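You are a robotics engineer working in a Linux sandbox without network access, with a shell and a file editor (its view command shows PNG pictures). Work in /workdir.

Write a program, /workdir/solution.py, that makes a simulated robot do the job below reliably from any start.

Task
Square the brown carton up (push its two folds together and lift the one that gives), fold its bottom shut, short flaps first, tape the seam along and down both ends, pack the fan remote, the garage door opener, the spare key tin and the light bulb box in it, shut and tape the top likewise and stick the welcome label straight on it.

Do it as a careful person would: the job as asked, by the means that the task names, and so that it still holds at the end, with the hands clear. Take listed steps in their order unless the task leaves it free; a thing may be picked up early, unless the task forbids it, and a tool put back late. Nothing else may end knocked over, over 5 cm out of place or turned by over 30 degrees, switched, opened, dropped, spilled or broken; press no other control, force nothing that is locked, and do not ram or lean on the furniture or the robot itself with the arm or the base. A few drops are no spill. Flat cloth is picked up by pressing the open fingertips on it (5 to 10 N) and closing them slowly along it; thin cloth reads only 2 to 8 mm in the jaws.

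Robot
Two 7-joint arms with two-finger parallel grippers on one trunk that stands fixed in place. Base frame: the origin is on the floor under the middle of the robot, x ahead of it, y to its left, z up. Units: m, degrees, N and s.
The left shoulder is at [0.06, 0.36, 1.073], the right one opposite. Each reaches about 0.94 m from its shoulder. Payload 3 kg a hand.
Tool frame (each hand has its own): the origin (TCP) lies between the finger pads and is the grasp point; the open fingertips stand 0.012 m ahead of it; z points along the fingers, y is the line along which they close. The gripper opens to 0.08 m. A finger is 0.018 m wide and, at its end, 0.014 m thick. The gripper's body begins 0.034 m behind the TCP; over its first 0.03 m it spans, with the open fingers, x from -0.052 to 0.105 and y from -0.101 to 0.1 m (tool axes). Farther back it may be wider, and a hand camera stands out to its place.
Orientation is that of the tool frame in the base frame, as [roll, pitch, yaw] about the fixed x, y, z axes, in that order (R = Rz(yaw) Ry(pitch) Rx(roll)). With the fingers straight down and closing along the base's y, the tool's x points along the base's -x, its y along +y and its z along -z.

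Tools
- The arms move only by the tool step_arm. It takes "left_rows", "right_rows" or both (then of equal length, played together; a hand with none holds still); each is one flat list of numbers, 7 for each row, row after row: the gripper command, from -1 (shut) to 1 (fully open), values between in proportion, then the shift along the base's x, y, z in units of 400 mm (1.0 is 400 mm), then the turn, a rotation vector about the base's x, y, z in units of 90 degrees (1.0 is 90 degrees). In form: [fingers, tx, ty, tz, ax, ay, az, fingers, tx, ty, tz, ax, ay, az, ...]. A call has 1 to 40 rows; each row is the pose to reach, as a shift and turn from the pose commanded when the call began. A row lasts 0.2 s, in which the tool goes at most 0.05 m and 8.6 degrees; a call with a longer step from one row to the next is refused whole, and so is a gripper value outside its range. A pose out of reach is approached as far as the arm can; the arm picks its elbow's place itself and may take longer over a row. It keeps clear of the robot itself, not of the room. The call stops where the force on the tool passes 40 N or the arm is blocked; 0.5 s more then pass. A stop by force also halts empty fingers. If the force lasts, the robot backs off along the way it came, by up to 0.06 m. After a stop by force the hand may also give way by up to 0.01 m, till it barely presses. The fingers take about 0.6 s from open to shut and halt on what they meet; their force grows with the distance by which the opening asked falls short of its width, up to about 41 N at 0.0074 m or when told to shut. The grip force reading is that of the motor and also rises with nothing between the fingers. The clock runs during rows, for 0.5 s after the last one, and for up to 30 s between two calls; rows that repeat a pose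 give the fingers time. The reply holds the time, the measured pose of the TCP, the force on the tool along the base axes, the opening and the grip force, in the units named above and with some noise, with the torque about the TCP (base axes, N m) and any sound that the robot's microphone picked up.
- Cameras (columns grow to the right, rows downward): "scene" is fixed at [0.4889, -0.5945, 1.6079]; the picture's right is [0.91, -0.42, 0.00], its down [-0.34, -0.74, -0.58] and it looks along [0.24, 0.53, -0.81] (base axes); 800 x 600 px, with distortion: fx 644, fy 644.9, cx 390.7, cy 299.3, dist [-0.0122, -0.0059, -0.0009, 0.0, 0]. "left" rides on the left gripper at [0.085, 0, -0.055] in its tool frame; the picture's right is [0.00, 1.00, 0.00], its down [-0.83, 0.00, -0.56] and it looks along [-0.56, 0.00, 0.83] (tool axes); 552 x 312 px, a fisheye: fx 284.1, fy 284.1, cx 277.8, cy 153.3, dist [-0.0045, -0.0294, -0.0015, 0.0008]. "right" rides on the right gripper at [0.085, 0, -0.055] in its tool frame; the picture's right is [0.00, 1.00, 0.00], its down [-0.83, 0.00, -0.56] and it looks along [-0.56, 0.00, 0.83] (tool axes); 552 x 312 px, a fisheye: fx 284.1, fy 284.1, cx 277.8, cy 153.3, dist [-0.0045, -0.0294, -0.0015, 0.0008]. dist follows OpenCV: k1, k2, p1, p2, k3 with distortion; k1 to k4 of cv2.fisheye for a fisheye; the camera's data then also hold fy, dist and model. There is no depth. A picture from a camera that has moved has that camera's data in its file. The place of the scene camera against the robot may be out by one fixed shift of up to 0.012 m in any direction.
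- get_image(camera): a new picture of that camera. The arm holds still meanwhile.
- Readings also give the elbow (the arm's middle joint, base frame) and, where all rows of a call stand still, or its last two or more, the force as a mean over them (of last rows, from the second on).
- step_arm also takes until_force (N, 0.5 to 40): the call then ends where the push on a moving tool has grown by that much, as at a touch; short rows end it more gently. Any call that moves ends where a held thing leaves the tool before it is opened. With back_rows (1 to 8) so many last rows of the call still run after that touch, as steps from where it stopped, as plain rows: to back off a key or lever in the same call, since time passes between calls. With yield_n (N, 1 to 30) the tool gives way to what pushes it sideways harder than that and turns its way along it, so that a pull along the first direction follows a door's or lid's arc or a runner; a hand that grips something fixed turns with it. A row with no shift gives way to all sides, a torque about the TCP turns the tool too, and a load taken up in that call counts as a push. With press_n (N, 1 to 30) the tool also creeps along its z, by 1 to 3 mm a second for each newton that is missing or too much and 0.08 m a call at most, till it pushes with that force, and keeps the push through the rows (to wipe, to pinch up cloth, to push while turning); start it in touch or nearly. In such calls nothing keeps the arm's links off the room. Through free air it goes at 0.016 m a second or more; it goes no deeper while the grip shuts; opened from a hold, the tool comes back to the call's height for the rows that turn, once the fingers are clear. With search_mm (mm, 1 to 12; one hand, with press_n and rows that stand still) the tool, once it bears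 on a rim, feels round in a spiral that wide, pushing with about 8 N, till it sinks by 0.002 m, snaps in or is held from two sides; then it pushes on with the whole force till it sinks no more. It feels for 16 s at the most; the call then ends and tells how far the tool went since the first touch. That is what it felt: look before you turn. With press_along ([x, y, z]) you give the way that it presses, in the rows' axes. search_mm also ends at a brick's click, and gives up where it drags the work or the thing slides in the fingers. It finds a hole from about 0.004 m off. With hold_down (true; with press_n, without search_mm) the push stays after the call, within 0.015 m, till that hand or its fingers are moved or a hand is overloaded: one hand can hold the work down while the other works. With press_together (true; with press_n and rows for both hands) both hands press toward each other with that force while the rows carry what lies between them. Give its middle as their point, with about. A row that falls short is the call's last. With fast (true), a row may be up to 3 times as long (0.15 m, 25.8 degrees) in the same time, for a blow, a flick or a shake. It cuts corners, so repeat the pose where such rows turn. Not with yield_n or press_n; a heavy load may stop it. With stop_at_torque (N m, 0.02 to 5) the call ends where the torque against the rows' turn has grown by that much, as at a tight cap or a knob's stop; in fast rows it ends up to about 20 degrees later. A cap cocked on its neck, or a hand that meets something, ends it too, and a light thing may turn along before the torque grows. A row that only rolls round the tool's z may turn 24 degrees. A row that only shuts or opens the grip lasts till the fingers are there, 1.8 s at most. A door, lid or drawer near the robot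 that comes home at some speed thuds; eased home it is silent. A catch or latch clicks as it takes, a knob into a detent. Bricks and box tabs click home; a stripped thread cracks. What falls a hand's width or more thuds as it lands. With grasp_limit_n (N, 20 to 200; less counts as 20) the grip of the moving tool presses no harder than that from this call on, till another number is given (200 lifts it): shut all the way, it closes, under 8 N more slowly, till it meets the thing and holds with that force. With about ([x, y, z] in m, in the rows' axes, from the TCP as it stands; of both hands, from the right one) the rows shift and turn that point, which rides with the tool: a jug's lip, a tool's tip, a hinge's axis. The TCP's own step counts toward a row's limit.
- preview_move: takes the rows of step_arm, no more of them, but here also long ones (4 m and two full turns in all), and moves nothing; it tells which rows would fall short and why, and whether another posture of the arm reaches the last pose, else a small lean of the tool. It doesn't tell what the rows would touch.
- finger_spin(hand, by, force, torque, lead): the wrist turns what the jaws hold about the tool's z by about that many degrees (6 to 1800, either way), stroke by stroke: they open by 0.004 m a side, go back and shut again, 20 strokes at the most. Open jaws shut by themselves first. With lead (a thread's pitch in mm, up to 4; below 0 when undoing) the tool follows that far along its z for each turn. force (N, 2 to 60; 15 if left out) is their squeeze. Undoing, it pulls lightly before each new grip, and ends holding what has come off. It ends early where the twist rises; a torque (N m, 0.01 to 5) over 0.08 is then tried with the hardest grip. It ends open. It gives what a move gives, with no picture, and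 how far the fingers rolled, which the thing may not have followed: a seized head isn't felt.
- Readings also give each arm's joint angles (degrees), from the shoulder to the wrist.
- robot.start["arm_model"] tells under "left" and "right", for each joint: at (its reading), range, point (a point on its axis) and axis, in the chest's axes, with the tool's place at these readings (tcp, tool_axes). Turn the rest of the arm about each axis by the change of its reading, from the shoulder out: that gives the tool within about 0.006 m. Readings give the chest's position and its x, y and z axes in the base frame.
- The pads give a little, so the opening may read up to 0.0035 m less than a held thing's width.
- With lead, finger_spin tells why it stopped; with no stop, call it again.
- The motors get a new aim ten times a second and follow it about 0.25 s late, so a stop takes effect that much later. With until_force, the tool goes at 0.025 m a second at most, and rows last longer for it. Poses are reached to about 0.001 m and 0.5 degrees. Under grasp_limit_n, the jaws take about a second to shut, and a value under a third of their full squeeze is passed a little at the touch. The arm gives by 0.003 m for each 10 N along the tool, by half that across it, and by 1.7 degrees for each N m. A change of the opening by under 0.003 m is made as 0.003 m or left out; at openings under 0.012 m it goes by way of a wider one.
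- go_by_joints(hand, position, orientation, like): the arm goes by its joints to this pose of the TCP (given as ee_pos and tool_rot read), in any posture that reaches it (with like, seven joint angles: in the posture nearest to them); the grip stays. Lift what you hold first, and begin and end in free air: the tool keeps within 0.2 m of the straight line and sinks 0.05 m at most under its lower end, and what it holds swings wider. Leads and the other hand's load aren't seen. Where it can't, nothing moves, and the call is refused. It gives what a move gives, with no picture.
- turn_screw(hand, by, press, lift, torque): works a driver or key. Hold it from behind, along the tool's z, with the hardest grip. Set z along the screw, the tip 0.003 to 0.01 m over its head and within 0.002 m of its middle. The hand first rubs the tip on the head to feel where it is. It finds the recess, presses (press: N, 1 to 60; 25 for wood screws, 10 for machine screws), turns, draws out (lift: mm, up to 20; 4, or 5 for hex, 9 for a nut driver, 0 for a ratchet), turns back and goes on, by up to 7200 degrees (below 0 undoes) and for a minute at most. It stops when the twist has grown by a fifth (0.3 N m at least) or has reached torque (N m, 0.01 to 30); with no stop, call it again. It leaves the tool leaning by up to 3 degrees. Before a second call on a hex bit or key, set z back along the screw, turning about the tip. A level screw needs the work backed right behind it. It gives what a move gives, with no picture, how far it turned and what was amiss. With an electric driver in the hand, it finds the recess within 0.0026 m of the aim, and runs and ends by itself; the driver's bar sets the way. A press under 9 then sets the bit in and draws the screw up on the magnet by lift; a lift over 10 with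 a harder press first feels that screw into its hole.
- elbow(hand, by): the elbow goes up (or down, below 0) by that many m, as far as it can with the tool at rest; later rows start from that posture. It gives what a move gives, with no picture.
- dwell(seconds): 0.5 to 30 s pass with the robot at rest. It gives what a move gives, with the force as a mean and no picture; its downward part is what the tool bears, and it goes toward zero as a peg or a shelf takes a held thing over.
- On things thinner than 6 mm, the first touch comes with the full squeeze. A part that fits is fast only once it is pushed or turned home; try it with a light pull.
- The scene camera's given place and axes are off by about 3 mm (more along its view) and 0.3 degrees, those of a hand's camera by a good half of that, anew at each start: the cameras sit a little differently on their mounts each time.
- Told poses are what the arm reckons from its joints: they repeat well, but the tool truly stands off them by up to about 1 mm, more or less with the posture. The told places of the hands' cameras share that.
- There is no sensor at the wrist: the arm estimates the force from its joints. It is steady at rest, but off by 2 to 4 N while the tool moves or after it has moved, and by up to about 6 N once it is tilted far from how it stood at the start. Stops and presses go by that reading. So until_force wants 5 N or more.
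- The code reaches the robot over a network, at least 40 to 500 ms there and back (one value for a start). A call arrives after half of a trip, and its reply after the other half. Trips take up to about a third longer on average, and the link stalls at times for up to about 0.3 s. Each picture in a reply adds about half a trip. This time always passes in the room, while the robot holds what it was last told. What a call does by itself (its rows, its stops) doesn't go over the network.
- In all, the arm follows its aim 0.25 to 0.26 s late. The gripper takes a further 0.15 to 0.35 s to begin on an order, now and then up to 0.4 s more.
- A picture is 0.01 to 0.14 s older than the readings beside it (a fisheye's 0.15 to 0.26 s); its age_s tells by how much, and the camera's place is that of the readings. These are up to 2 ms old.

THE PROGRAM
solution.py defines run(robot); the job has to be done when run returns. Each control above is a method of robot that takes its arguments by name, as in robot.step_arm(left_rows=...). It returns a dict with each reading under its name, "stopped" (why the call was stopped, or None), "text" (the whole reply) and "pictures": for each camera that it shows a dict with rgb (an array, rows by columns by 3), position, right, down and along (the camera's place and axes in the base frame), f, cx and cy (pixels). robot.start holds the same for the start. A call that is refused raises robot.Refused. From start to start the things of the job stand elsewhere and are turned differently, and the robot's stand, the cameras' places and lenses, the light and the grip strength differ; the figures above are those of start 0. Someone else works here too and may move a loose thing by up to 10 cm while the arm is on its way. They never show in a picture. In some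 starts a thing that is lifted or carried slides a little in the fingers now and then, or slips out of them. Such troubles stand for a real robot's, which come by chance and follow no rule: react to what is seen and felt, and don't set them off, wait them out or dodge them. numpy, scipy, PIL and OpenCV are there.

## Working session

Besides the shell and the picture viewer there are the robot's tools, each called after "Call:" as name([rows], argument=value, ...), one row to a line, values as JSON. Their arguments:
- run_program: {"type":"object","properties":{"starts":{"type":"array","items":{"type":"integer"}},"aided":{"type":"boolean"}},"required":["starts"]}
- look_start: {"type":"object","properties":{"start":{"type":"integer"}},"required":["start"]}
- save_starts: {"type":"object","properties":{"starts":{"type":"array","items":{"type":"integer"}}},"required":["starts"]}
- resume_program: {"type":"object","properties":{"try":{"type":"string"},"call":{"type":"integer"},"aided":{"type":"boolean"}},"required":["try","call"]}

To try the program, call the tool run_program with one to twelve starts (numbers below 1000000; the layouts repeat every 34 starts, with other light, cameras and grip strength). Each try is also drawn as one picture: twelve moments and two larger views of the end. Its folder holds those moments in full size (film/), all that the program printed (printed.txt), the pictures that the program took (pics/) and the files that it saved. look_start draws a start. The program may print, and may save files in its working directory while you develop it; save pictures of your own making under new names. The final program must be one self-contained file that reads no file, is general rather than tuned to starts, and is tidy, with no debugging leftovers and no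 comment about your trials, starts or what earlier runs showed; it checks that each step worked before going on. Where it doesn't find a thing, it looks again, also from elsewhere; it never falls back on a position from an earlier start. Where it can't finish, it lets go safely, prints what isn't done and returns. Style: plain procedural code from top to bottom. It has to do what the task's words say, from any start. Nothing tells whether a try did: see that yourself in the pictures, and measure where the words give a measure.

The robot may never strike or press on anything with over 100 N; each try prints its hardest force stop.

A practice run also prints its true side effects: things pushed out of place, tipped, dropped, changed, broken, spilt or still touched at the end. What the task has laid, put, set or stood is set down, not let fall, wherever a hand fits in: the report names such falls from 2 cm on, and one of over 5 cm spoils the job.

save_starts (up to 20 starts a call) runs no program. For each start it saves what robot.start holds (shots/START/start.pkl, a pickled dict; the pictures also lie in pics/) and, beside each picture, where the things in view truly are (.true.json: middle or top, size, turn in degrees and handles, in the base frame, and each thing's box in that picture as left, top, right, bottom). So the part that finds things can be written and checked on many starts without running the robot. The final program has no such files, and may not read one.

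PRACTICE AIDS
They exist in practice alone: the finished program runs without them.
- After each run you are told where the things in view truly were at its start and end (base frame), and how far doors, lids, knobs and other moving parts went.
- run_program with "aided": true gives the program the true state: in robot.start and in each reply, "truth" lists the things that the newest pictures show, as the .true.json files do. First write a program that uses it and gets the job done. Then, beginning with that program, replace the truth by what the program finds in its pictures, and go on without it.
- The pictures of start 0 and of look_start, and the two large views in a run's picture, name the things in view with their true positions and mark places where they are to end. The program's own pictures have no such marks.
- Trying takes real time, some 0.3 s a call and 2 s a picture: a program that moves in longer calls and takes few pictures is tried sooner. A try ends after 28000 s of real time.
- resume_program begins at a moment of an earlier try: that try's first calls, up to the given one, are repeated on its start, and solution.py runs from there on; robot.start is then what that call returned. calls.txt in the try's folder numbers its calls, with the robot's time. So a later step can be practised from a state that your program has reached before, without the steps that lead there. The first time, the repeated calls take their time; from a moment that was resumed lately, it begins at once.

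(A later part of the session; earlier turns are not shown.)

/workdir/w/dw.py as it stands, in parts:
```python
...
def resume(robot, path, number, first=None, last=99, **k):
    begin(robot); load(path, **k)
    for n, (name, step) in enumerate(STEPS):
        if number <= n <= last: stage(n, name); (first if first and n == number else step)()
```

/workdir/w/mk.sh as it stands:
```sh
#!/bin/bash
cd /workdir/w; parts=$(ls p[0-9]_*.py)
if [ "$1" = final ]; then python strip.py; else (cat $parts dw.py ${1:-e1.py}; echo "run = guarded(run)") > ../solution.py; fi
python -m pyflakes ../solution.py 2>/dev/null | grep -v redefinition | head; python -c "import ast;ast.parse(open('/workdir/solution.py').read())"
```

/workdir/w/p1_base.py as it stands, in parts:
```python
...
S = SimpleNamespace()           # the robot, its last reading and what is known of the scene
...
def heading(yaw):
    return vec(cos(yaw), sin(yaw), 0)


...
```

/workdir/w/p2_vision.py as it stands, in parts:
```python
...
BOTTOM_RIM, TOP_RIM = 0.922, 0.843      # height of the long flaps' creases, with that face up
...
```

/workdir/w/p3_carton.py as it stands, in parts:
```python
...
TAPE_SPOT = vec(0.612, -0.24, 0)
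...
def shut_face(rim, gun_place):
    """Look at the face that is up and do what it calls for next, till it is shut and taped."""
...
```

```bash
cd /workdir/w; cat p4_pack.py p5_label.py p6_run.py; cat dw.py; cat off.py; cat strip.py
```

```text
# ---------------------------------------------------------------- packing

RELAY_SPOTS = [vec(x, y, 0) for x in (0.64, 0.62, 0.6, 0.57) for y in (-0.19, -0.175, -0.16, -0.145)]     # by choice far from the edge
CARTON_FLOOR = 0.745
HAND_OFFSET = 0.016             # of the TCP from the carton's middle, when the hand is inside it

# In the order of packing: place across the carton, height above its floor, side of the hand's camera.
# They make a narrow pile in the middle, which leaves room for the short flaps to be bent in.
PILE = {TIN: (-0.041, 0.0, 1), OPENER: (0.046, 0.0, -1), REMOTE: (-0.016, 0.024, 1), BULB: (-0.016, 0.044, 1)}


def stands_up(name):
    return S.sizes[name][2] > SIZES[name][2]


def item_points(name, centre, along):
    half = S.sizes[name] / 2
    return at_height(centre, TABLE + half[2]) + block(-half, half, 0.012) @ np.array([along, left_of(along), UP])


def hand_for(p, R):
    """The hand that reaches a pose, the left by choice, or None."""
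    return next((hand for hand in (HANDS if p[1] < 0.03 else HANDS[:1]) if can_reach(hand, p, R)), None)


def best_grip(name, centre, along):
    """The grip across an item's width that has most room around it: that room, and the pose."""
    size, things = S.sizes[name], obstacles(name)
    hand, options = hand_points(size[1] + 0.022), [(-1.0, -1.0, None, None)]
    for tilt, slide, camera in itertools.product((0, 15, -15, 30), (0, -0.15, 0.15, -0.27, 0.27), (along, -along)):
        R = frame(lean(camera, tilt), camera)
        p = at_height(centre + along * slide * size[0], TABLE + max(0.017, size[2] - 0.005))
        awkward = abs(tilt) * 1e-4 + abs(slide) * 0.01
        if hand_for(p, R) and options[-1][0] < 0.012 - awkward:
            room = clearance(p + hand @ R.T, things)
            options.append(max(options[-1], (min(room, 0.012) - awkward, room, p, R), key=lambda option: option[0]))
    _, room, p, R = options[-1]
    return min(room, clearance(item_points(name, centre, along), things[:2]) + 0.002), p, R


def best_slide(name):
    """Where to press on a hemmed-in item with shut fingertips, and by how much to slide it to get a grip on it."""
    (centre, along), size, things = S.places[name], S.sizes[name], obstacles(name)
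    hand, body = hand_points(0), item_points(name, centre, along)
    presses = []
    for yaw, tilt, slide in itertools.product(range(0, 360, 15), (0, -20, 20, 35, 48), (0, -0.2, 0.2)):
        R = frame(lean(heading(yaw), tilt), heading(yaw))
        p = at_height(centre + along * slide * size[0], TABLE + size[2] + 0.009 * sin(abs(tilt))) - R[:, 2] * TIP
        if hand_for(p, R):
            presses.append((min(clearance(p + hand @ R.T, things), 0.015) - abs(tilt) * 1e-4 - abs(slide) * 0.01, p, R))
    presses = sorted(presses, key=lambda option: -option[0])[:6]
    options, tight, shares = [], min(0.008, clearance(body, things) - 0.001), np.linspace(0, 1, 6)[1:]
    for distance, yaw in itertools.product((0.03, 0.055, 0.085, 0.12), range(0, 360, 20)):
        by = heading(yaw) * distance
        x, y, _ = centre + by
        if x > min(centre[0], 0.55) and y < S.left_side and clearance(np.vstack([body + by * k for k in shares]), things) > tight:
            room = best_grip(name, centre + by, along)[0]
            if room == -1:
                room = -0.1 * x
            for score, p, R in presses:
                if hand_for(p + by, R):
                    free = min(score, clearance(np.vstack([p + by * k + hand @ R.T for k in shares[::2]]), things))
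                    options.append((3 * free + min(room, 0.016) - distance * 0.03, free, room, p, R, by))
    need(options, f"the {name} is hemmed in")
    return max(options, key=lambda option: option[0])[1:]


def slide_item(name):
    _, _, p, R, by = best_slide(name)
    hand = min(hand_for(p, R), hand_for(p + by, R), key=lambda hand: hand != hand_for(p, R))
    make_way_for(hand)
    reach(hand, p + UP * 0.008, R, height=0.93, opening=0)
    press(hand, 8, -UP, hold=12); rb('on', hand); dbg(p)
    need(S.aim[hand][0][2] > p[2] - 0.012, f"the {name} isn't under the fingers")
    press(hand, 8, -UP, (S.aim[hand][0] + by,), hold=1, step=0.006)
    shift(hand, UP * 0.12)
    S.places[name] = S.places[name][0] + by, S.places[name][1]


def grip_item(hand, name, p, R):
    """Take an item across its width and lift it a little."""
    make_way_for(hand)
    reach(hand, p + UP * 0.05, R, height=0.93, opening=S.sizes[name][1] + 0.022)
    ease(hand, (p,))
    grip(hand, name, S.sizes[name][1], GENTLE_GRIP)


def relay(name):
    """Bring an item to a free spot beside the carton, where the right hand can take it as it needs to.

    If it stands on its side or end, it is set down leaning past its balance, and so lies down.
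    """
    (centre, along), size = S.places[name], S.sizes[name]
    room, p, R = best_grip(name, centre, along)
    if room < 0.007 and (centre - S.box[0])[1] < 0.2 and S.box[0][1] > PACK_SPOT[1] - 0.05:
        see_carton(box_shape(TOP_RIM, "open"))
        turn_box(TOP_RIM, PACK_SPOT - Y * 0.11, SEAM_YAW)
        return see_carton(box_shape(TOP_RIM, "open"))
    if room < 0.007:
        return slide_item(name)
    hand = hand_for(p, R)
    grip_item(hand, name, p, R)
    hand_at = hand_points(size[1] + 0.022) @ DOWN.T + UP * (TABLE + 0.017)
    taken_up = np.vstack([hand_at - X * 0.03, hand_at + X * 0.03, item_points(name, 0 * X, X)])
    turns = [rot(UP, yaw - yaw_of(along)) for yaw in (0, 180)]
    turn, tilt = min(turns, key=lambda Q: -(Q @ R)[0, 2] + 0.01 * (Q @ R)[0, 0]), rot(X, -33 * stands_up(name))

    def setting(spot):
        foot = at_height(spot + Y * size[1] / 2, TABLE)
        return foot + tilt @ (spot + turn @ (p - centre) - foot), tilt @ turn @ R

    spot = max(RELAY_SPOTS, key=lambda spot: min(0.012, clearance(spot + taken_up, obstacles(name)))
               - max(0.0, stretch(hand, *setting(spot)) - 0.78))
    over_feeder = clearance(np.linspace(centre, spot, 20) + UP * TABLE, obstacles(name)[:2]) < 0.12
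    high = p[2] + (0.1 if over_feeder else 0.06)
    p, R = setting(spot)
    S.places[name] = spot, X
    go(hand, *way_to(hand, p + UP * 0.03, R, high))
    set_down(hand, p, size[1] + 0.022)
    shift(hand, tilt @ UP * 0.1)


def packing_grip(name):
    """The right hand's pose on an item for taking it into the carton, or None where that can't be had."""
    (centre, along), size, (place, _, side) = S.places[name], S.sizes[name], PILE[name]
    camera = along * np.sign(-along[0])
    p = at_height(centre - camera * (HAND_OFFSET + place * side), TABLE + min(size[2] + 0.002, 0.03))
    R = frame(lean(camera, 10), camera)
    at_hand = p[1] < -0.13 and 0.52 < p[0] < 0.75 and -camera[0] > cos(30) and not stands_up(name)
    if at_hand and clearance(p + hand_points(size[1] + 0.022) @ R.T, obstacles(name)) > 0:
        return p, R


def put_in_carton(name):
    (_, level, side), (middle, seam), (p, R) = PILE[name], S.box, packing_grip(name)
    grip_item("right", name, p, R)
    camera = left_of(seam) * side
    R = frame(lean(camera, 10), camera)
    p = at_height(middle - camera * HAND_OFFSET, max(0.781, CARTON_FLOOR + level + p[2] - TABLE + 0.001))
    go("right", *way_to("right", at_height(p + camera * 0.021, 0.985), R, 0.985))
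    ease("right", (at_height(p + camera * 0.018, 0.935),), (at_height(p, 0.92),), (p + UP * 0.012,)); rb('low', 'right')
    set_down("right", p, S.sizes[name][1] + 0.016)
    go("right", (p + UP * 0.02,), (at_height(p, 0.93),), (at_height(p, 1.0),), step=0.015)


def fetch_and_put(name):
    for _ in range(7):
        see(name)
        if packing_grip(name):
            return put_in_carton(name)
        relay(name)
    raise Failed(f"the {name} can't be brought to hand")


def seen_inside(name):
    """See to it that the open carton stands at its spot, and tell how much of its floor shows an item's colour."""
    for _ in range(4):
        see_carton(box_shape(TOP_RIM, "open"))
        if box_is_at(PACK_SPOT, SEAM_YAW):
            middle, seam = S.box
            view = look_from("right", at_height(middle - X * 0.03, 1.12), at_height(middle, 0.76), -X, 1.05)
            floor = grid(np.arange(-0.1, 0.1, 0.003), np.arange(-0.075, 0.075, 0.003), [0.77])
            return share([view], "grey" if name == REMOTE else COLOURS[name], placed(*middle[:2], yaw_of(seam), floor)[0])
        tried(turn_box, TOP_RIM, PACK_SPOT, SEAM_YAW)
    raise Failed("the carton won't slide into place")


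def pack(name):
    """Bring an item to hand and lay it in the carton."""
    before = seen_inside(name)
    for _ in range(8):
        tried(fetch_and_put, name)
        after = seen_inside(name); dbg('INSIDE %.3f %.3f' % (before, after)); tt(name)
        if after > before + 0.025:
            del S.places[name]
            return
    raise Failed(f"the {name} isn't in the carton")
# ---------------------------------------------------------------- label

PEELING_POSTURE = (30, 30, -10, 110, -135, 25, 55)
LABEL_PLACE = 0.04              # of its middle from the seam


def holds_label():
    jaws("left", 0, grasp_limit_n=FULL_GRIP); rb('label?', 'left')
    return width("left") > 0.00015


def take_label():
    """Pinch the end of the label that juts out of the feeder and peel it off."""
    centre, away = see(LABEL, 0.23)
    edge = at_height(centre - away * LABEL_LENGTH / 2, LABEL_HEIGHT)
    R = frame(lean(away, 55), left_of(away))

    def at(inward, up):
        return edge + away * inward + UP * up, R

    go("left", (at_height(S.aim["left"][0], 1.06), None, 0.03))
    swing("left", *at(-0.08, 0.2), PEELING_POSTURE); qq()
    go("left", at(-0.06, 0.08)); qq()
    go("left", at(-0.03, 0.01), at(0.008, 0), at(0.0134, 0.017), step=0.008); rb('in', 'left'); qq()
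    need(holds_label(), "the label isn't in the fingers")
    go("left", at(0.009, 0.029), at(0, 0.048), at(-0.03, 0.078), at(-0.05, 0.13), step=0.006)


def stick_label(top):
    """Lay the label on the left flap, far end first, and rub it down."""
    centre, along = S.box
    across = left_of(along)
    end = at_height(centre + across * LABEL_PLACE + along * LABEL_LENGTH / 2, top)

    def laying(slopes, up=0.0):
        """The label with its far end on the carton, its thirds rising at these slopes."""
        p = end + UP * up + sum(n * (UP * sin(a) - along * cos(a)) for n, a in zip((0.038, 0.038, 0.03), slopes))
        return p, frame(lean(along, 90 - slopes[2]), across)

    def lay():
        p, R = laying((55, 47, 32), 0.04)
        go("left", (at_height(S.aim["left"][0], p[2] + 0.02),), (p + UP * 0.02, R), (p, R)); qq()
        go("left", laying((55, 47, 32), -0.002), step=0.006, hold=1)
        go("left", laying((30, 35, 40)), laying((10, 25, 50)), laying((0, 0, 60), 0.003), step=0.006)
        press("left", 8, -UP); rb('laid')
        go("left", (S.aim["left"][0] + along * 0.005 + UP * 0.005, None, 0.012), hold=3)
        shift("left", -S.aim["left"][1][:, 2] * 0.1, step=0.006)
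        return not holds_label()

    hold_box_down("right", top, 0.06)
    need(lay() or lay() or lay(), "the label clings to the finger")
    R = frame(lean(along, 20), across)
    for inward in (0.019, 0.057, 0.095):
        p = end - along * inward - R[:, 2] * TIP
        go("left", (p + UP * 0.04, R), step=0.02)
        ease("left", (p + UP * 0.007,))
        press("left", 10, -UP); rb('rub', 'left')
        shift("left", UP * 0.04)
    shift("right", UP * 0.08)


def label_carton():
    for _ in range(6):
        see_face(TOP_RIM)
        centre, along = S.box
        place = locate(look_down("left", at_height(centre, TOP_RIM), 0.27), LABEL, centre, 0.1, TOP_RIM + 0.003 - LABEL_HEIGHT)
        if place:
            dbg('LABEL', (place[0] - centre) @ along, (place[0] - centre) @ left_of(along), yaw_of(place[1]) - yaw_of(along)); tt(LABEL)
            return need(abs(place[1] @ along) > cos(8), "the label isn't straight")
        if not box_is_at(TAPE_SPOT, SEAM_YAW):
            tried(place_box, TOP_RIM, TAPE_SPOT, SEAM_YAW)
        elif tried(take_label):
            tried(stick_label, TOP_RIM + 0.002)
    raise Failed("the label isn't on the carton")
# ---------------------------------------------------------------- the job

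def survey():
    S.places, S.sizes, S.handled, S.gun_home, S.unbroken = {}, {}, (), None, False
    S.box, S.rim = (0 * X, X), None     # out of the way till it is opened
    S.mounts = {hand: np.zeros(6) for hand in HANDS}
    search(*LOOKS)
    calibrate()
    spread = np.array([S.places[name][0] for name in (LABEL, *PILE)])
    S.far_side, S.left_side = max(0.74, spread[:, 0].max()), spread[:, 1].max() + 0.03
    S.parking = parking_place()
    S.handled = GUN, *PILE              # from here on these may have fallen over


def shut_bottom():
    attempt(stand_tube_up)
    shut_face(BOTTOM_RIM, S.parking)
    attempt(tip_on_end)
    attempt(tip_upright)


def shut_top():
    """The carton is first turned the other way round, which brings its front flap to the left for the label."""
    tried(turn_box, TOP_RIM, FOLD_SPOT, 90)
    shut_face(TOP_RIM, S.gun_home)


STEPS = [("finding the things", survey),
         ("putting the tape gun aside", lambda: bring_gun(*S.parking)),
         ("squaring the carton up", open_carton),
         ("shutting and taping the bottom", shut_bottom),
         *((f"packing the {name}", lambda name=name: pack(name)) for name in PILE),
         ("shutting and taping the top", shut_top),
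         ("sticking the label on", label_carton),
         ("putting the tape gun back", lambda: bring_gun(*S.gun_home))]


def run(robot):
    begin(robot)
    for number, (name, step) in enumerate(STEPS):
        try:
            stage(number, name); step()
        except (Failed, robot.Refused) as trouble:
            where(trouble); let_go()
            print(f"Stopped: {trouble}. Not done: {', '.join(name for name, _ in STEPS[number:])}.")
            return
    print("The carton is packed, taped and labelled.")

# ======================================================== DEV ONLY
import pickle
np.set_printoptions(precision=4, suppress=True, linewidth=170)
_note = note
def note(reading):
    _note(reading)
    if reading is S.robot.start: return
    odd = [l for l in reading['text'].split('\n') if l.strip() and not any(l.startswith(k + ':') for k in reading) and not l.startswith(('stops so', 'taken'))]
    for l in reading['text'].split('\n'):
        if l.startswith('heard'): print('   HEARD t%.0f' % reading['clock'], l[:100])
    if reading['stopped']: print('   STOP', reading['stopped'][:150])
    if odd and 'as much as was asked' not in odd[0]: print('   !!', *[o[:220] for o in odd])
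_move = move
def move(*a, **k):
    ok = False
    try:
        ok = _move(*a, **k); return ok
    finally:
        if not ok and not S.reading['stopped']: rb('   SHORT'); qq()
_begin = begin
def begin(robot):
    _begin(robot); S.T = {}
    for h in HANDS:
        if S.reading[h + '_finger_force'] > 8: S.opening[h] = 0
def picture(camera):
    r = S.robot.get_image(camera=camera)
    t = r.get('truth') or []
    if isinstance(t, dict): t = t.get('things', t)
    S.Tprev = getattr(S, 'Tnow', {}); S.Tnow = {x['name']: x for x in t}; S.T.update(S.Tnow)
    P = r['pictures'][camera]; S.nk = getattr(S, 'nk', 0) + 1
    Q = {k: v for k, v in P.items() if k != 'rgb'}; Q['png'] = cv2.imencode('.png', P['rgb'][..., ::-1])[1]
    Q.update(truth=S.Tnow, cam=camera, poses={h: pose(h) for h in HANDS})
    pickle.dump(Q, open('v%03d_%s.pkl' % (S.nk, camera), 'wb')); print('  pic', S.nk, camera)
    return P
def dbg(*a): print(*a)
def where(e):
    import traceback
    print('FAILED', repr(e)[:200], [f'{x.name}:{x.lineno}' for x in traceback.extract_tb(e.__traceback__)][1:]); rb(); qq()
def stage(number, name):
    print('=====', number, name, 't%.0f' % S.reading['clock'], 'call', S.calls)
    pickle.dump({k: v for k, v in vars(S).items() if k in KEEP}, open('state%d.pkl' % number, 'wb'))
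KEEP = ('rim', 'sizes', 'handled', 'unbroken', 'gun_rest', 'mounts', 'places', 'carried', 'gun_home', 'far_side', 'left_side', 'parking', 'box', 'skew')
def err(name, c, a):
    T = S.Tnow
    if name == FLAT:
        if 'brown carton' not in T: return ''
        t = flat_true(T)
    else:
        v = T.get({GUN: 'red tape gun'}.get(name, name))
        if not v: return ''
        t = at_height(v['centre'], 0), heading(v['yaw'] + 90 * (name == LABEL))
    return 'err %s %.1f' % (((c - t[0])[:2] * 1e3).round(1), wrap(yaw_of(a) - yaw_of(t[1]), 180)) + (' z%.3f tilt %s' % (v['centre'][2], v['tilt']) if name in (*SIZES, GUN) else '')
def boxerr():
    T = {**S.Tprev, **S.Tnow}
    try:
        c, e = box_true(T, yaw_of(S.box[1])); print('BOX', S.box[0][:2], 'yaw %.1f skew %.1f' % (yaw_of(S.box[1]), S.skew), 'err', ((S.box[0] - c)[:2] * 1e3).round(1), '%.1f' % wrap(yaw_of(S.box[1]) - yaw_of(e)), 'true skew', skew_true(T, e), end='')
    except Exception: print('BOX', S.box[0][:2], 'yaw %.1f skew %.1f' % (yaw_of(S.box[1]), S.skew), end='')
    state(T)
class Counting:
    def __init__(self, robot): self.r = robot; S.calls = 0
    def __getattr__(self, k):
        v = getattr(self.r, k)
        if k in ('start', 'Refused'): return v
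        def f(**a):
            out = v(**a); S.calls += 1; return out
        return f
def snap(name, c='scene', show=True):
    P = picture(c); cv2.imwrite(name + '.png', P['rgb'][..., ::-1]); T = S.Tnow; o = []
    for k, v in T.items():
        if k.startswith('brown carton ') and 'now' in v: o.append(''.join(w[0] for w in k.split()[2:]) + '=%g' % v['now'])
    if 'brown carton' in T: v = T['brown carton']; o.append(f"C{v['centre']} y{v['yaw']} t{v['tilt']}")
    if show: print('  [%s]' % name, ' '.join(sorted(o)))
    return T
def rb(tag='', *hs):
    r = S.reading
    print(tag, 't%.0f' % r['clock'], *[f"|{h[0]} {np.round(r[h+'_ee_pos'],3).tolist()} F{r[h+'_force']} w{r[h+'_grip_width']}" for h in hs or HANDS])
def qq(*hs): print('  q', *[np.round(S.reading[h + '_joint angles']).astype(int).tolist() for h in hs or HANDS])
def tt(*names):
    for n in names:
        v = S.Tnow.get(n); print('  ', n, v and {k: v[k] for k in v if k not in ('name', 'box')})
def flat_true(T):
    if 'brown carton' in T:
        v = T['brown carton']; e = heading(v['yaw']); return at_height(v['centre'], 0) + e * .08, e
    v = T['brown carton back wall']; e = -left_of(-vec(*v['axis'])); return at_height(v['centre'], 0) - e * .08, unit(e)
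def box_true(T, want):
    W = {k.split()[2]: v for k, v in T.items() if k.startswith('brown carton') and k.endswith('wall')}
    v = T['brown carton']; e = heading(v['yaw']); n = left_of(e)
    o = next(w for k, w in W.items()); c = at_height(v['centre'], 0)
    c = c + n * .0815 * np.sign((at_height(o['centre'], 0) - c) @ n)
    e = e * np.sign(e @ heading(want))
    c = c + e * .0815 * sin(skew_true(T, e)) * np.sign((c - at_height(v['centre'], 0)) @ left_of(e))
    return c, e
def ends(top, tag='e'):
    c, e = S.box
    p, R = viewpoint(at_height(c - e * .22 + Y * .12, top + .03), at_height(c - e * .11, top - .03), -UP)
    go('left', (at_height(p, 1.1), R), (p, R), may_stop=True); snap(tag + 'near', 'left', 0); go('left', (at_height(p, 1.15), R), may_stop=True)
    p, R = viewpoint(at_height(c + e * .17 - Y * .17, top + .06), at_height(c + e * .11, top - .03), -UP)
    go('right', (at_height(p, 1.1), R), (p, R), may_stop=True); snap(tag + 'far', 'right', 0); go('right', (at_height(p, 1.15), R), may_stop=True)
def skew_true(T, e):
    for k, v in T.items():
        if k.startswith('brown carton') and k.endswith('wall') and 'now' in v: return round((90 - v['now'] if k.split()[2] != 'back' else v['now'] - 90) * (1 if v['centre'][2] > .83 else -1), 1)
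    return 0
def state(T):
    o = [''.join(w[0] for w in k.split()[2:]) + '=%g' % v['now'] for k, v in T.items() if k.startswith('brown carton ') and 'now' in v]
    print(' ', *sorted(o))
def guarded(f):
    def run(robot):
        try: f(Counting(robot))
        except Exception as e: where(e)
        print(' \n' * 1100)
    return run
def load(path, **k):
    S.sizes, S.handled, S.unbroken, S.gun_rest, S.rim = dict(SIZES), (GUN, *PILE), False, RIGHT_WAY_UP, None
    vars(S).update(pickle.load(open('/workdir/runs/' + path, 'rb'))); vars(S).update(k)
def gg(tag='', cams=('right', 'scene')):
    T = {}
    for c in cams: picture(c); T.update(S.Tnow)
    p, R = pose('right'); v = T.get('red tape gun')
    if v: print('   GUN', tag, 'centre', ((vec(*v['centre']) - p) @ R * 1000).round(0) - (-40, 17.5, 0), 'handle', ((vec(*v['handles'][0]) - p) @ R * 1000).round(0) - (54, 0, 0), 'ff', S.reading['right_finger_force'], 'M', S.reading['right_moment'], end='')
    state(T)
def resume(robot, path, number, first=None, last=99, **k):
    begin(robot); load(path, **k)
    for n, (name, step) in enumerate(STEPS):
        if number <= n <= last: stage(n, name); (first if first and n == number else step)()
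import glob,json,pickle,sys,time
for f in sorted(glob.glob('/workdir/w/p[0-9]_*.py')): exec(compile(open(f).read(),f,'exec'))
np.set_printoptions(precision=4,suppress=True,linewidth=170)
def start(s): return pickle.load(open(f'/workdir/shots/{s}/start.pkl','rb'))
def tru(s):
    T={}
    for c in ['scene','left','right']:
        for t in json.load(open(f'/workdir/shots/{s}/pics/000_{c}.true.json'))['things']: T[t['name']]=t
    return T
def load(f):
    Q=pickle.load(open(f,'rb')); Q['rgb']=cv2.imdecode(Q['png'],1)[...,::-1].copy(); return Q
def sheet(ims,cols,w,out='/workdir/w/t.png'):
    ims=[cv2.resize(i,(w,int(i.shape[0]*w/i.shape[1])),interpolation=cv2.INTER_AREA if i.shape[1]>w else cv2.INTER_LINEAR) for i in ims]
    rows=[]
    for k in range(0,len(ims),cols):
        r=ims[k:k+cols]; h=max(i.shape[0] for i in r)
        r=[np.pad(i,((0,h-i.shape[0]),(0,0),(0,0))) for i in r]; r+=[np.zeros((h,w,3),np.uint8)]*(cols-len(r)); rows.append(np.hstack(r))
    cv2.imwrite(out,np.vstack(rows))
dbg=lambda *a: None
err=lambda *a: ''
"""Build the final file: the parts without their dev calls."""
import glob, re
NAMES = 'rb|qq|dbg|gg|tt|where|boxerr|stage'
def cut(line):
    while True:
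        m = re.search(r'(^\s*|; )(%s)\(' % NAMES, line)
        if not m: return line
        i, depth = m.end(), 1
        while depth:
            depth += {'(': 1, ')': -1}.get(line[i], 0); i += 1
        if m[1] == '; ': line = line[:m.start()] + line[i:]
        elif line[i:i + 2] == '; ': line = m[1] + line[i + 2:]
        else: return None
parts = []
for f in sorted(glob.glob('/workdir/w/p[0-9]_*.py')):
    parts.append('\n'.join(l for l in map(cut, open(f).read().rstrip('\n').split('\n')) if l is not None))
open('/workdir/solution.py', 'w').write('\n\n\n'.join(parts) + '\n')
```

```bash
cd /workdir/w; cat > e1.py <<'E'
def run(robot):
    resume(robot, '114_start201/state9.pkl', 9)
E
./mk.sh; grep -n "=====" ../runs/114_start201/printed.txt | tail -3; cat pr.sh
```

```text
321:===== 7 packing the light bulb box t857 call 389
343:===== 8 shutting and taping the top t934 call 425
482:===== 9 sticking the label on t1355 call 600
#!/bin/bash
# print the non-blank printed lines of a run (default: last)
d=$(ls -d /workdir/runs/${1:-*}* | tail -1); grep -v '^\s*$' $d/printed.txt | cut -c1-${W:-190}
```

Call:
resume_program(try="114_start201", call=600, aided=true)

```text
start 201: the program ran to its end; ended at 1446 s after 44 calls; force stops 0; side effects: none; picture: runs/115_start201/film.png
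truly, at the start (base frame, m): brown carton middle [0.629, -0.203, 0.742], turned -80.0 degrees; fan remote middle [0.57, 0.083, 0.75], turned 3.0 degrees; brown carton inside top [0.585, -0.211, 0.823], turned -80.0 degrees; garage door opener middle [0.567, 0.166, 0.75], turned -149.0 degrees; spare key tin middle [0.692, 0.063, 0.752], turned 21.0 degrees; light bulb box middle [0.694, 0.186, 0.759], turned -44.0 degrees; welcome label middle [0.829, 0.129, 0.815], turned -115.0 degrees; brown carton back bottom flap middle [0.567, -0.377, 0.751], turned to 0.0 degrees (shut 90.0, open 0.0); brown carton front bottom flap middle [0.539, -0.219, 0.742], turned to 0.0 degrees (shut 90.0, open 0.0); brown carton left bottom flap middle [0.537, -0.189, 0.748], turned to 0.0 degrees (shut 90.0, open 0.0); brown carton back wall middle [0.657, -0.36, 0.751], turned to 178.0 degrees (shut 90.0, open 0.0); brown carton right bottom flap middle [0.577, -0.406, 0.745], turned to -0.0 degrees (shut 90.0, open 0.0); brown carton left wall middle [0.623, -0.173, 0.748], turned to 2.0 degrees (shut 90.0, open 0.0); brown carton right wall middle [0.663, -0.39, 0.745], turned to 2.0 degrees (shut 90.0, open 0.0); label feeder middle [0.853, 0.118, 0.777], turned -115.0 degrees; brown carton back top flap middle [0.747, -0.344, 0.751], turned to 0.0 degrees (shut 90.0, open 0.0)
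truly, at the end (base frame, m): brown carton middle [0.602, -0.159, 0.792], turned 9.0 degrees; welcome label middle [0.609, -0.199, 0.845], turned -80.0 degrees; red tape gun middle [0.761, -0.542, 0.769], turned 7.0 degrees; brown carton back top flap middle [0.622, -0.281, 0.843], turned to 90.4 degrees (shut 90.0, open 0.0); brown carton back wall middle [0.629, -0.321, 0.792], turned to 90.1 degrees (shut 90.0, open 0.0); brown carton right top flap middle [0.685, -0.228, 0.838], turned to 91.8 degrees (shut 90.0, open 0.0); brown carton left top flap middle [0.545, -0.252, 0.838], turned to 91.8 degrees (shut 90.0, open 0.0); brown carton right wall middle [0.726, -0.222, 0.792], turned to 89.9 degrees (shut 90.0, open 0.0); brown carton front top flap middle [0.608, -0.2, 0.843], turned to 90.4 degrees (shut 90.0, open 0.0); brown carton left wall middle [0.505, -0.259, 0.792], turned to 89.9 degrees (shut 90.0, open 0.0); globe bulb middle [0.58, 0.438, 0.772], turned -90.0 degrees; finial nut middle [0.58, 0.482, 0.774], turned -90.0 degrees; center post middle [0.58, 0.525, 0.791], turned -90.0 degrees
truly, parts that move: brown carton back bottom flap turns from 90 (shut) to 0 (open) degrees: 0 at the start, 0 to 90.5 on the way, 90 at the end; brown carton front bottom flap turns from 90 (shut) to 0 (open) degrees: 0 at the start, -0.5 to 90.5 on the way, 90 at the end; brown carton left bottom flap turns from 90 (shut) to 0 (open) degrees: 0 at the start, 0 to 151.1 on the way, 89.8 at the end; brown carton back wall turns from 90 (shut) to 0 (open) degrees: 178 at the start, 45 to 178 on the way, 90.1 at the end; brown carton right bottom flap turns from 90 (shut) to 0 (open) degrees: -0 at the start, -0 to 151.2 on the way, 89.8 at the end; brown carton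 left wall turns from 90 (shut) to 0 (open) degrees: 2 at the start, 2 to 135 on the way, 89.9 at the end; brown carton right wall turns from 90 (shut) to 0 (open) degrees: 2 at the start, 2 to 135 on the way, 89.9 at the end; brown carton back top flap turns from 90 (shut) to 0 (open) degrees: 0 at the start, -5.1 to 90.6 on the way, 90.4 at the end
96188576800905
   welcome label {'centre': [0.609, -0.199, 0.845], 'size': [0.076, 0.114, 0.0], 'yaw': -80.0, 'tilt': 0, 'foot_top_z': [0.844, 0.846]}
===== 10 putting the tape gun back t1439 call 41
  pic 8 right
   locate tape gun sure 0.77 [ 0.7581 -0.5433] 7.9 err [-2.9 -1.3] 0.9 z0.769 tilt 0
```

```bash
cd /workdir/w; cat > e1.py <<'E'
def run(robot):
    resume(robot, '114_start207/state3.pkl', 3, first=lambda: shut_face(BOTTOM_RIM, S.parking), last=3, box=(TAPE_SPOT, heading(9)), rim=BOTTOM_RIM)
E
./mk.sh; grep -v '^\s*$' ../runs/114_start207/printed.txt | sed -n '75,135p' | cut -c1-170
```

```text
  q [52, -43, -35, 144, -24, 75, 31] [-28, 49, -14, 91, 38, 34, -66]
   STOP stopped in row 4 (right hand): the held thing left the tool; the commanded pose is now the measured one
  pic 15 right
   locate tape gun sure 0.98 [ 0.6555 -0.8118] 6.7 err [-0.5  2.2] 0.7 z0.769 tilt 0
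===== 2 squaring the carton up t91 call 49
  pic 16 right
   locate flat carton sure 0.94 [ 0.5959 -0.3337] -70.5 
  pic 17 right
   locate flat carton sure 0.96 [ 0.6056 -0.3798] -87.7 
push -0.016 t132 |l [0.599, -0.174, 0.755] F[-2.9, 10.8, 4.0] w0.04 |r [0.612, -0.525, 0.768] F[1.3, -15.5, -0.7] w0.08
push -0.032 t137 |l [0.601, -0.168, 0.755] F[-3.9, 25.7, 7.4] w0.04 |r [0.611, -0.517, 0.778] F[1.5, -31.2, 0.6] w0.08
100 t148 |l [0.597, -0.122, 0.754] F[-0.3, 11.3, -1.2] w0.04 |r [0.604, -0.342, 0.916] F[-0.1, -15.9, 4.3] w0.08
133 t156 |l [0.588, 0.054, 1.045] F[-0.6, 0.6, 0.0] w0.04 |r [0.6, -0.26, 0.88] F[-0.3, 0.3, 4.0] w0.0796
  pic 18 left
  pic 19 right
   carton [0.79 0.8  0.43 0.42]
BOX [ 0.6048 -0.3153] yaw -86.8 skew -31.5 err [-81.5  -3.9] 0.2 true skew -1.6  bbf=0 btf=0 bw=88.4 lbf=0 ltf=0 lw=91.6 rbf=-0 rtf=-0 rw=91.6
ANGLE 92
===== 3 shutting and taping the bottom t176 call 84
  pic 20 left
  pic 21 right
   carton [0.8  0.79 0.43 0.43]
BOX [ 0.6049 -0.3152] yaw -86.8 skew -1.5 err [-81.4  -3.7] 0.2 true skew -1.6  bbf=0 btf=0 bw=88.4 lbf=0 ltf=0 lw=91.6 rbf=-0 rw=91.6
  q [22, 38, 11, 112, 121, 54, -13] [-17, 52, -26, 91, 72, 112, -7]
rolled t194 |l [0.639, -0.191, 0.889] F[-1.8, 10.1, 2.8] w0.04 |r [0.65, -0.446, 0.888] F[1.0, -11.9, 1.8] w0.0396
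  q [21, 58, 17, 76, 88, 59, 102] [-10, 60, -24, 72, 69, 124, 90]
  pic 22 left
  pic 23 right
   carton [0.9  0.79 0.53 0.5  0.48]
BOX [ 0.5995 -0.3178] yaw -85.9 skew 0.5 err [-0.8  2.2] 0.1 true skew 0.5  bbf=0 bw=90.5 fbf=0.1 lbf=0 ltf=0 lw=89.5 rbf=-0 rtf=-0 rw=89.5
stage open
short t224 |l [0.602, -0.234, 0.907] F[-1.4, -3.7, 7.4] w0.0
short t234 |r [0.616, -0.401, 0.905] F[-0.9, 2.5, 8.6] w0.0
  pic 24 left
  pic 25 right
   carton [0.76 0.9  0.64 0.55 0.63]
BOX [ 0.5983 -0.3183] yaw -86.0 skew 1.5 err [-0.2  1.3] -0.0 true skew 1.6  bbf=0 fbf=0.1 lbf=90.5 ltf=0 lw=88.4 rbf=90.2 rtf=-0 rw=88.4
stage short flaps in
pinch t253 |r [0.516, -0.324, 0.987] F[-1.5, 0.4, 1.5] w0.0032
  pic 26 left
  pic 27 right
   carton [0.69 0.85 0.74 0.57 0.55]
BOX [ 0.6135 -0.239 ] yaw 9.0 skew 2.0 err [-1.1  2. ] -0.0 true skew 2.4  bbf=0 bw=92.4 fbf=-0.1 lbf=90.4 lw=87.6 rbf=90.1
stage short flaps in
pinch t276 |l [0.505, -0.174, 0.992] F[-0.2, 0.0, 1.1] w0.003
pinch t292 |l [0.53, -0.335, 0.992] F[0.7, -2.0, 2.5] w0.0032
  pic 28 left
  pic 29 right
   carton [0.46 0.52 0.67 0.85 0.36]
BOX [ 0.6144 -0.2361] yaw 9.4 skew 2.4 err [-1.2  1.9] 0.4 true skew 2.4  bbf=40.6 bw=92.4 fbf=40.7 lbf=90.3 lw=87.6 rbf=90
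stage creased
  pic 30 right
   locate tape gun sure 0.99 [ 0.6544 -0.8118] 6.8 err [-1.6  2.2] 0.8 z0.769 tilt 0
shut t339 |l [0.554, -0.247, 0.938] F[1.4, -1.3, 19.4] w0.028
grip t349 |r [0.617, -0.834, 0.769] F[-0.7, 0.1, 4.2] w0.022
  pic 31 right
   GUN taken centre [ 1.  -1.5 12. ] handle [ -4.  -1. -16.] ff 20.0 M [0.09, 0.15, -0.01]  bbf=90.3 bw=90.4 fbf=90.3 lbf=90.1 ltf=0 lw=89.6 rbf=90.1 rw=89.6
  q [59, 47, -3, 72, -38, 57, -85] [-40, 45, 21, 71, 47, 108, 58]
  pic 32 right
   GUN poised centre [ 1.   0.5 13. ] handle [ -5.   0. -16.] ff 19.9 M [0.31, -0.23, -0.47]  bbf=90.3 bw=90.4 fbf=90.3 lbf=90.1 ltf=0 lw=89.6 rbf=90.1 rw=89.6
  q [59, 47, -3, 72, -38, 57, -85] [-20, 46, 27, 63, 54, 90, 74]
```

Call:
resume_program(try="114_start207", call=141, aided=true)

```text
start 207: the program ran to its end; ended at 967 s after 260 calls; force stops 1, the hardest at 40 N; side effects: none; picture: runs/116_start207/film.png
truly, at the start (base frame, m): brown carton middle [0.57, -0.258, 0.742], turned -71.0 degrees; fan remote middle [0.512, -0.036, 0.75], turned 19.0 degrees; brown carton inside top [0.528, -0.273, 0.823], turned -71.0 degrees; garage door opener middle [0.693, 0.09, 0.75], turned -115.0 degrees; spare key tin middle [0.808, -0.153, 0.752], turned 42.0 degrees; light bulb box middle [0.678, -0.033, 0.759], turned 59.0 degrees; welcome label middle [0.794, -0.008, 0.815], turned -82.0 degrees; brown carton left bottom flap middle [0.478, -0.259, 0.748], turned to 0.0 degrees (shut 90.0, open 0.0); brown carton front bottom flap middle [0.484, -0.288, 0.742], turned to 0.0 degrees (shut 90.0, open 0.0); brown carton left wall middle [0.56, -0.23, 0.748], turned to 2.0 degrees (shut 90.0, open 0.0); brown carton back bottom flap middle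 [0.536, -0.439, 0.751], turned to 0.0 degrees (shut 90.0, open 0.0); brown carton back wall middle [0.623, -0.409, 0.751], turned to 178.0 degrees (shut 90.0, open 0.0); brown carton left top flap middle [0.643, -0.201, 0.748], turned to 0.0 degrees (shut 90.0, open 0.0); brown carton right bottom flap middle [0.55, -0.467, 0.745], turned to -0.0 degrees (shut 90.0, open 0.0); brown carton front top flap middle [0.656, -0.228, 0.742], turned to 0.0 degrees (shut 90.0, open 0.0); globe bulb middle [0.53, 0.338, 0.772], turned -90.0 degrees
truly, at the end (base frame, m): brown carton middle [0.62, -0.322, 0.871], turned 8.0 degrees; fan remote middle [0.512, -0.036, 0.75], turned 19.0 degrees; brown carton inside top [0.609, -0.241, 0.916], turned 8.0 degrees; garage door opener middle [0.693, 0.09, 0.75], turned -115.0 degrees; spare key tin middle [0.817, -0.156, 0.752], turned 56.0 degrees; light bulb box middle [0.67, -0.026, 0.759], turned 47.0 degrees; welcome label middle [0.794, -0.008, 0.815], turned -82.0 degrees; brown carton right bottom flap middle [0.679, -0.232, 0.917], turned to 90.8 degrees (shut 90.0, open 0.0); brown carton left bottom flap middle [0.538, -0.251, 0.917], turned to 90.9 degrees (shut 90.0, open 0.0); brown carton front bottom flap middle [0.615, -0.282, 0.922], turned to 90.3 degrees (shut 90.0, open 0.0); brown carton back bottom flap middle [0.603, -0.2, 0.922], turned to 90.3 degrees (shut 90.0, open 0.0); brown carton right wall middle [0.72, -0.226, 0.871], turned to 90.2 degrees (shut 90.0, open 0.0); brown carton left wall middle [0.498, -0.256, 0.871], turned to 90.2 degrees (shut 90.0, open 0.0); brown carton back wall middle [0.597, -0.16, 0.871], turned to 89.8 degrees (shut 90.0, open 0.0); brown carton right top flap middle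 [0.72, -0.226, 0.784], turned to 0.0 degrees (shut 90.0, open 0.0); brown carton left top flap middle [0.498, -0.256, 0.784], turned to 0.2 degrees (shut 90.0, open 0.0)
truly, parts that move: brown carton left bottom flap turns from 90 (shut) to 0 (open) degrees: 0 at the start, 0 to 150.9 on the way, 90.9 at the end; brown carton front bottom flap turns from 90 (shut) to 0 (open) degrees: 0 at the start, -0.3 to 90.4 on the way, 90.3 at the end; brown carton left wall turns from 90 (shut) to 0 (open) degrees: 2 at the start, 2 to 135 on the way, 90.2 at the end; brown carton back bottom flap turns from 90 (shut) to 0 (open) degrees: 0 at the start, -0.3 to 90.4 on the way, 90.3 at the end; brown carton back wall turns from 90 (shut) to 0 (open) degrees: 178 at the start, 45 to 178 on the way, 89.8 at the end; brown carton left top flap turns from 90 (shut) to 0 (open) degrees: 0 at the start, 0 to 0.3 on the way, 0.2 at the end; brown carton right bottom flap turns from 90 (shut) to 0 (open) degrees: -0 at the start, -0 to 150.5 on the way, 90.8 at the end; brown carton front top flap turns from 90 (shut) to 0 (open) degrees: 0 at the start, -1.9 to 17.8 on the way, 6.3 at the end
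ic 57 right
   carton [0.43 0.48 0.41 0.53 0.86]
BOX [ 0.6095 -0.2385] yaw 7.9 skew 0.4 err [1.1 2.8] -0.1 true skew -0.2  bbf=90.3 bw=89.8 fbf=90.3 lbf=90.9 lw=90.2 rbf=90.8
stage shut
  pic 58 left
  q [42, 21, 13, 112, -7, 26, 1]
  pic 59 right
  q [-16, 43, 26, 71, 3, 80, -118]
TAPE [1. 1. 1.]
```

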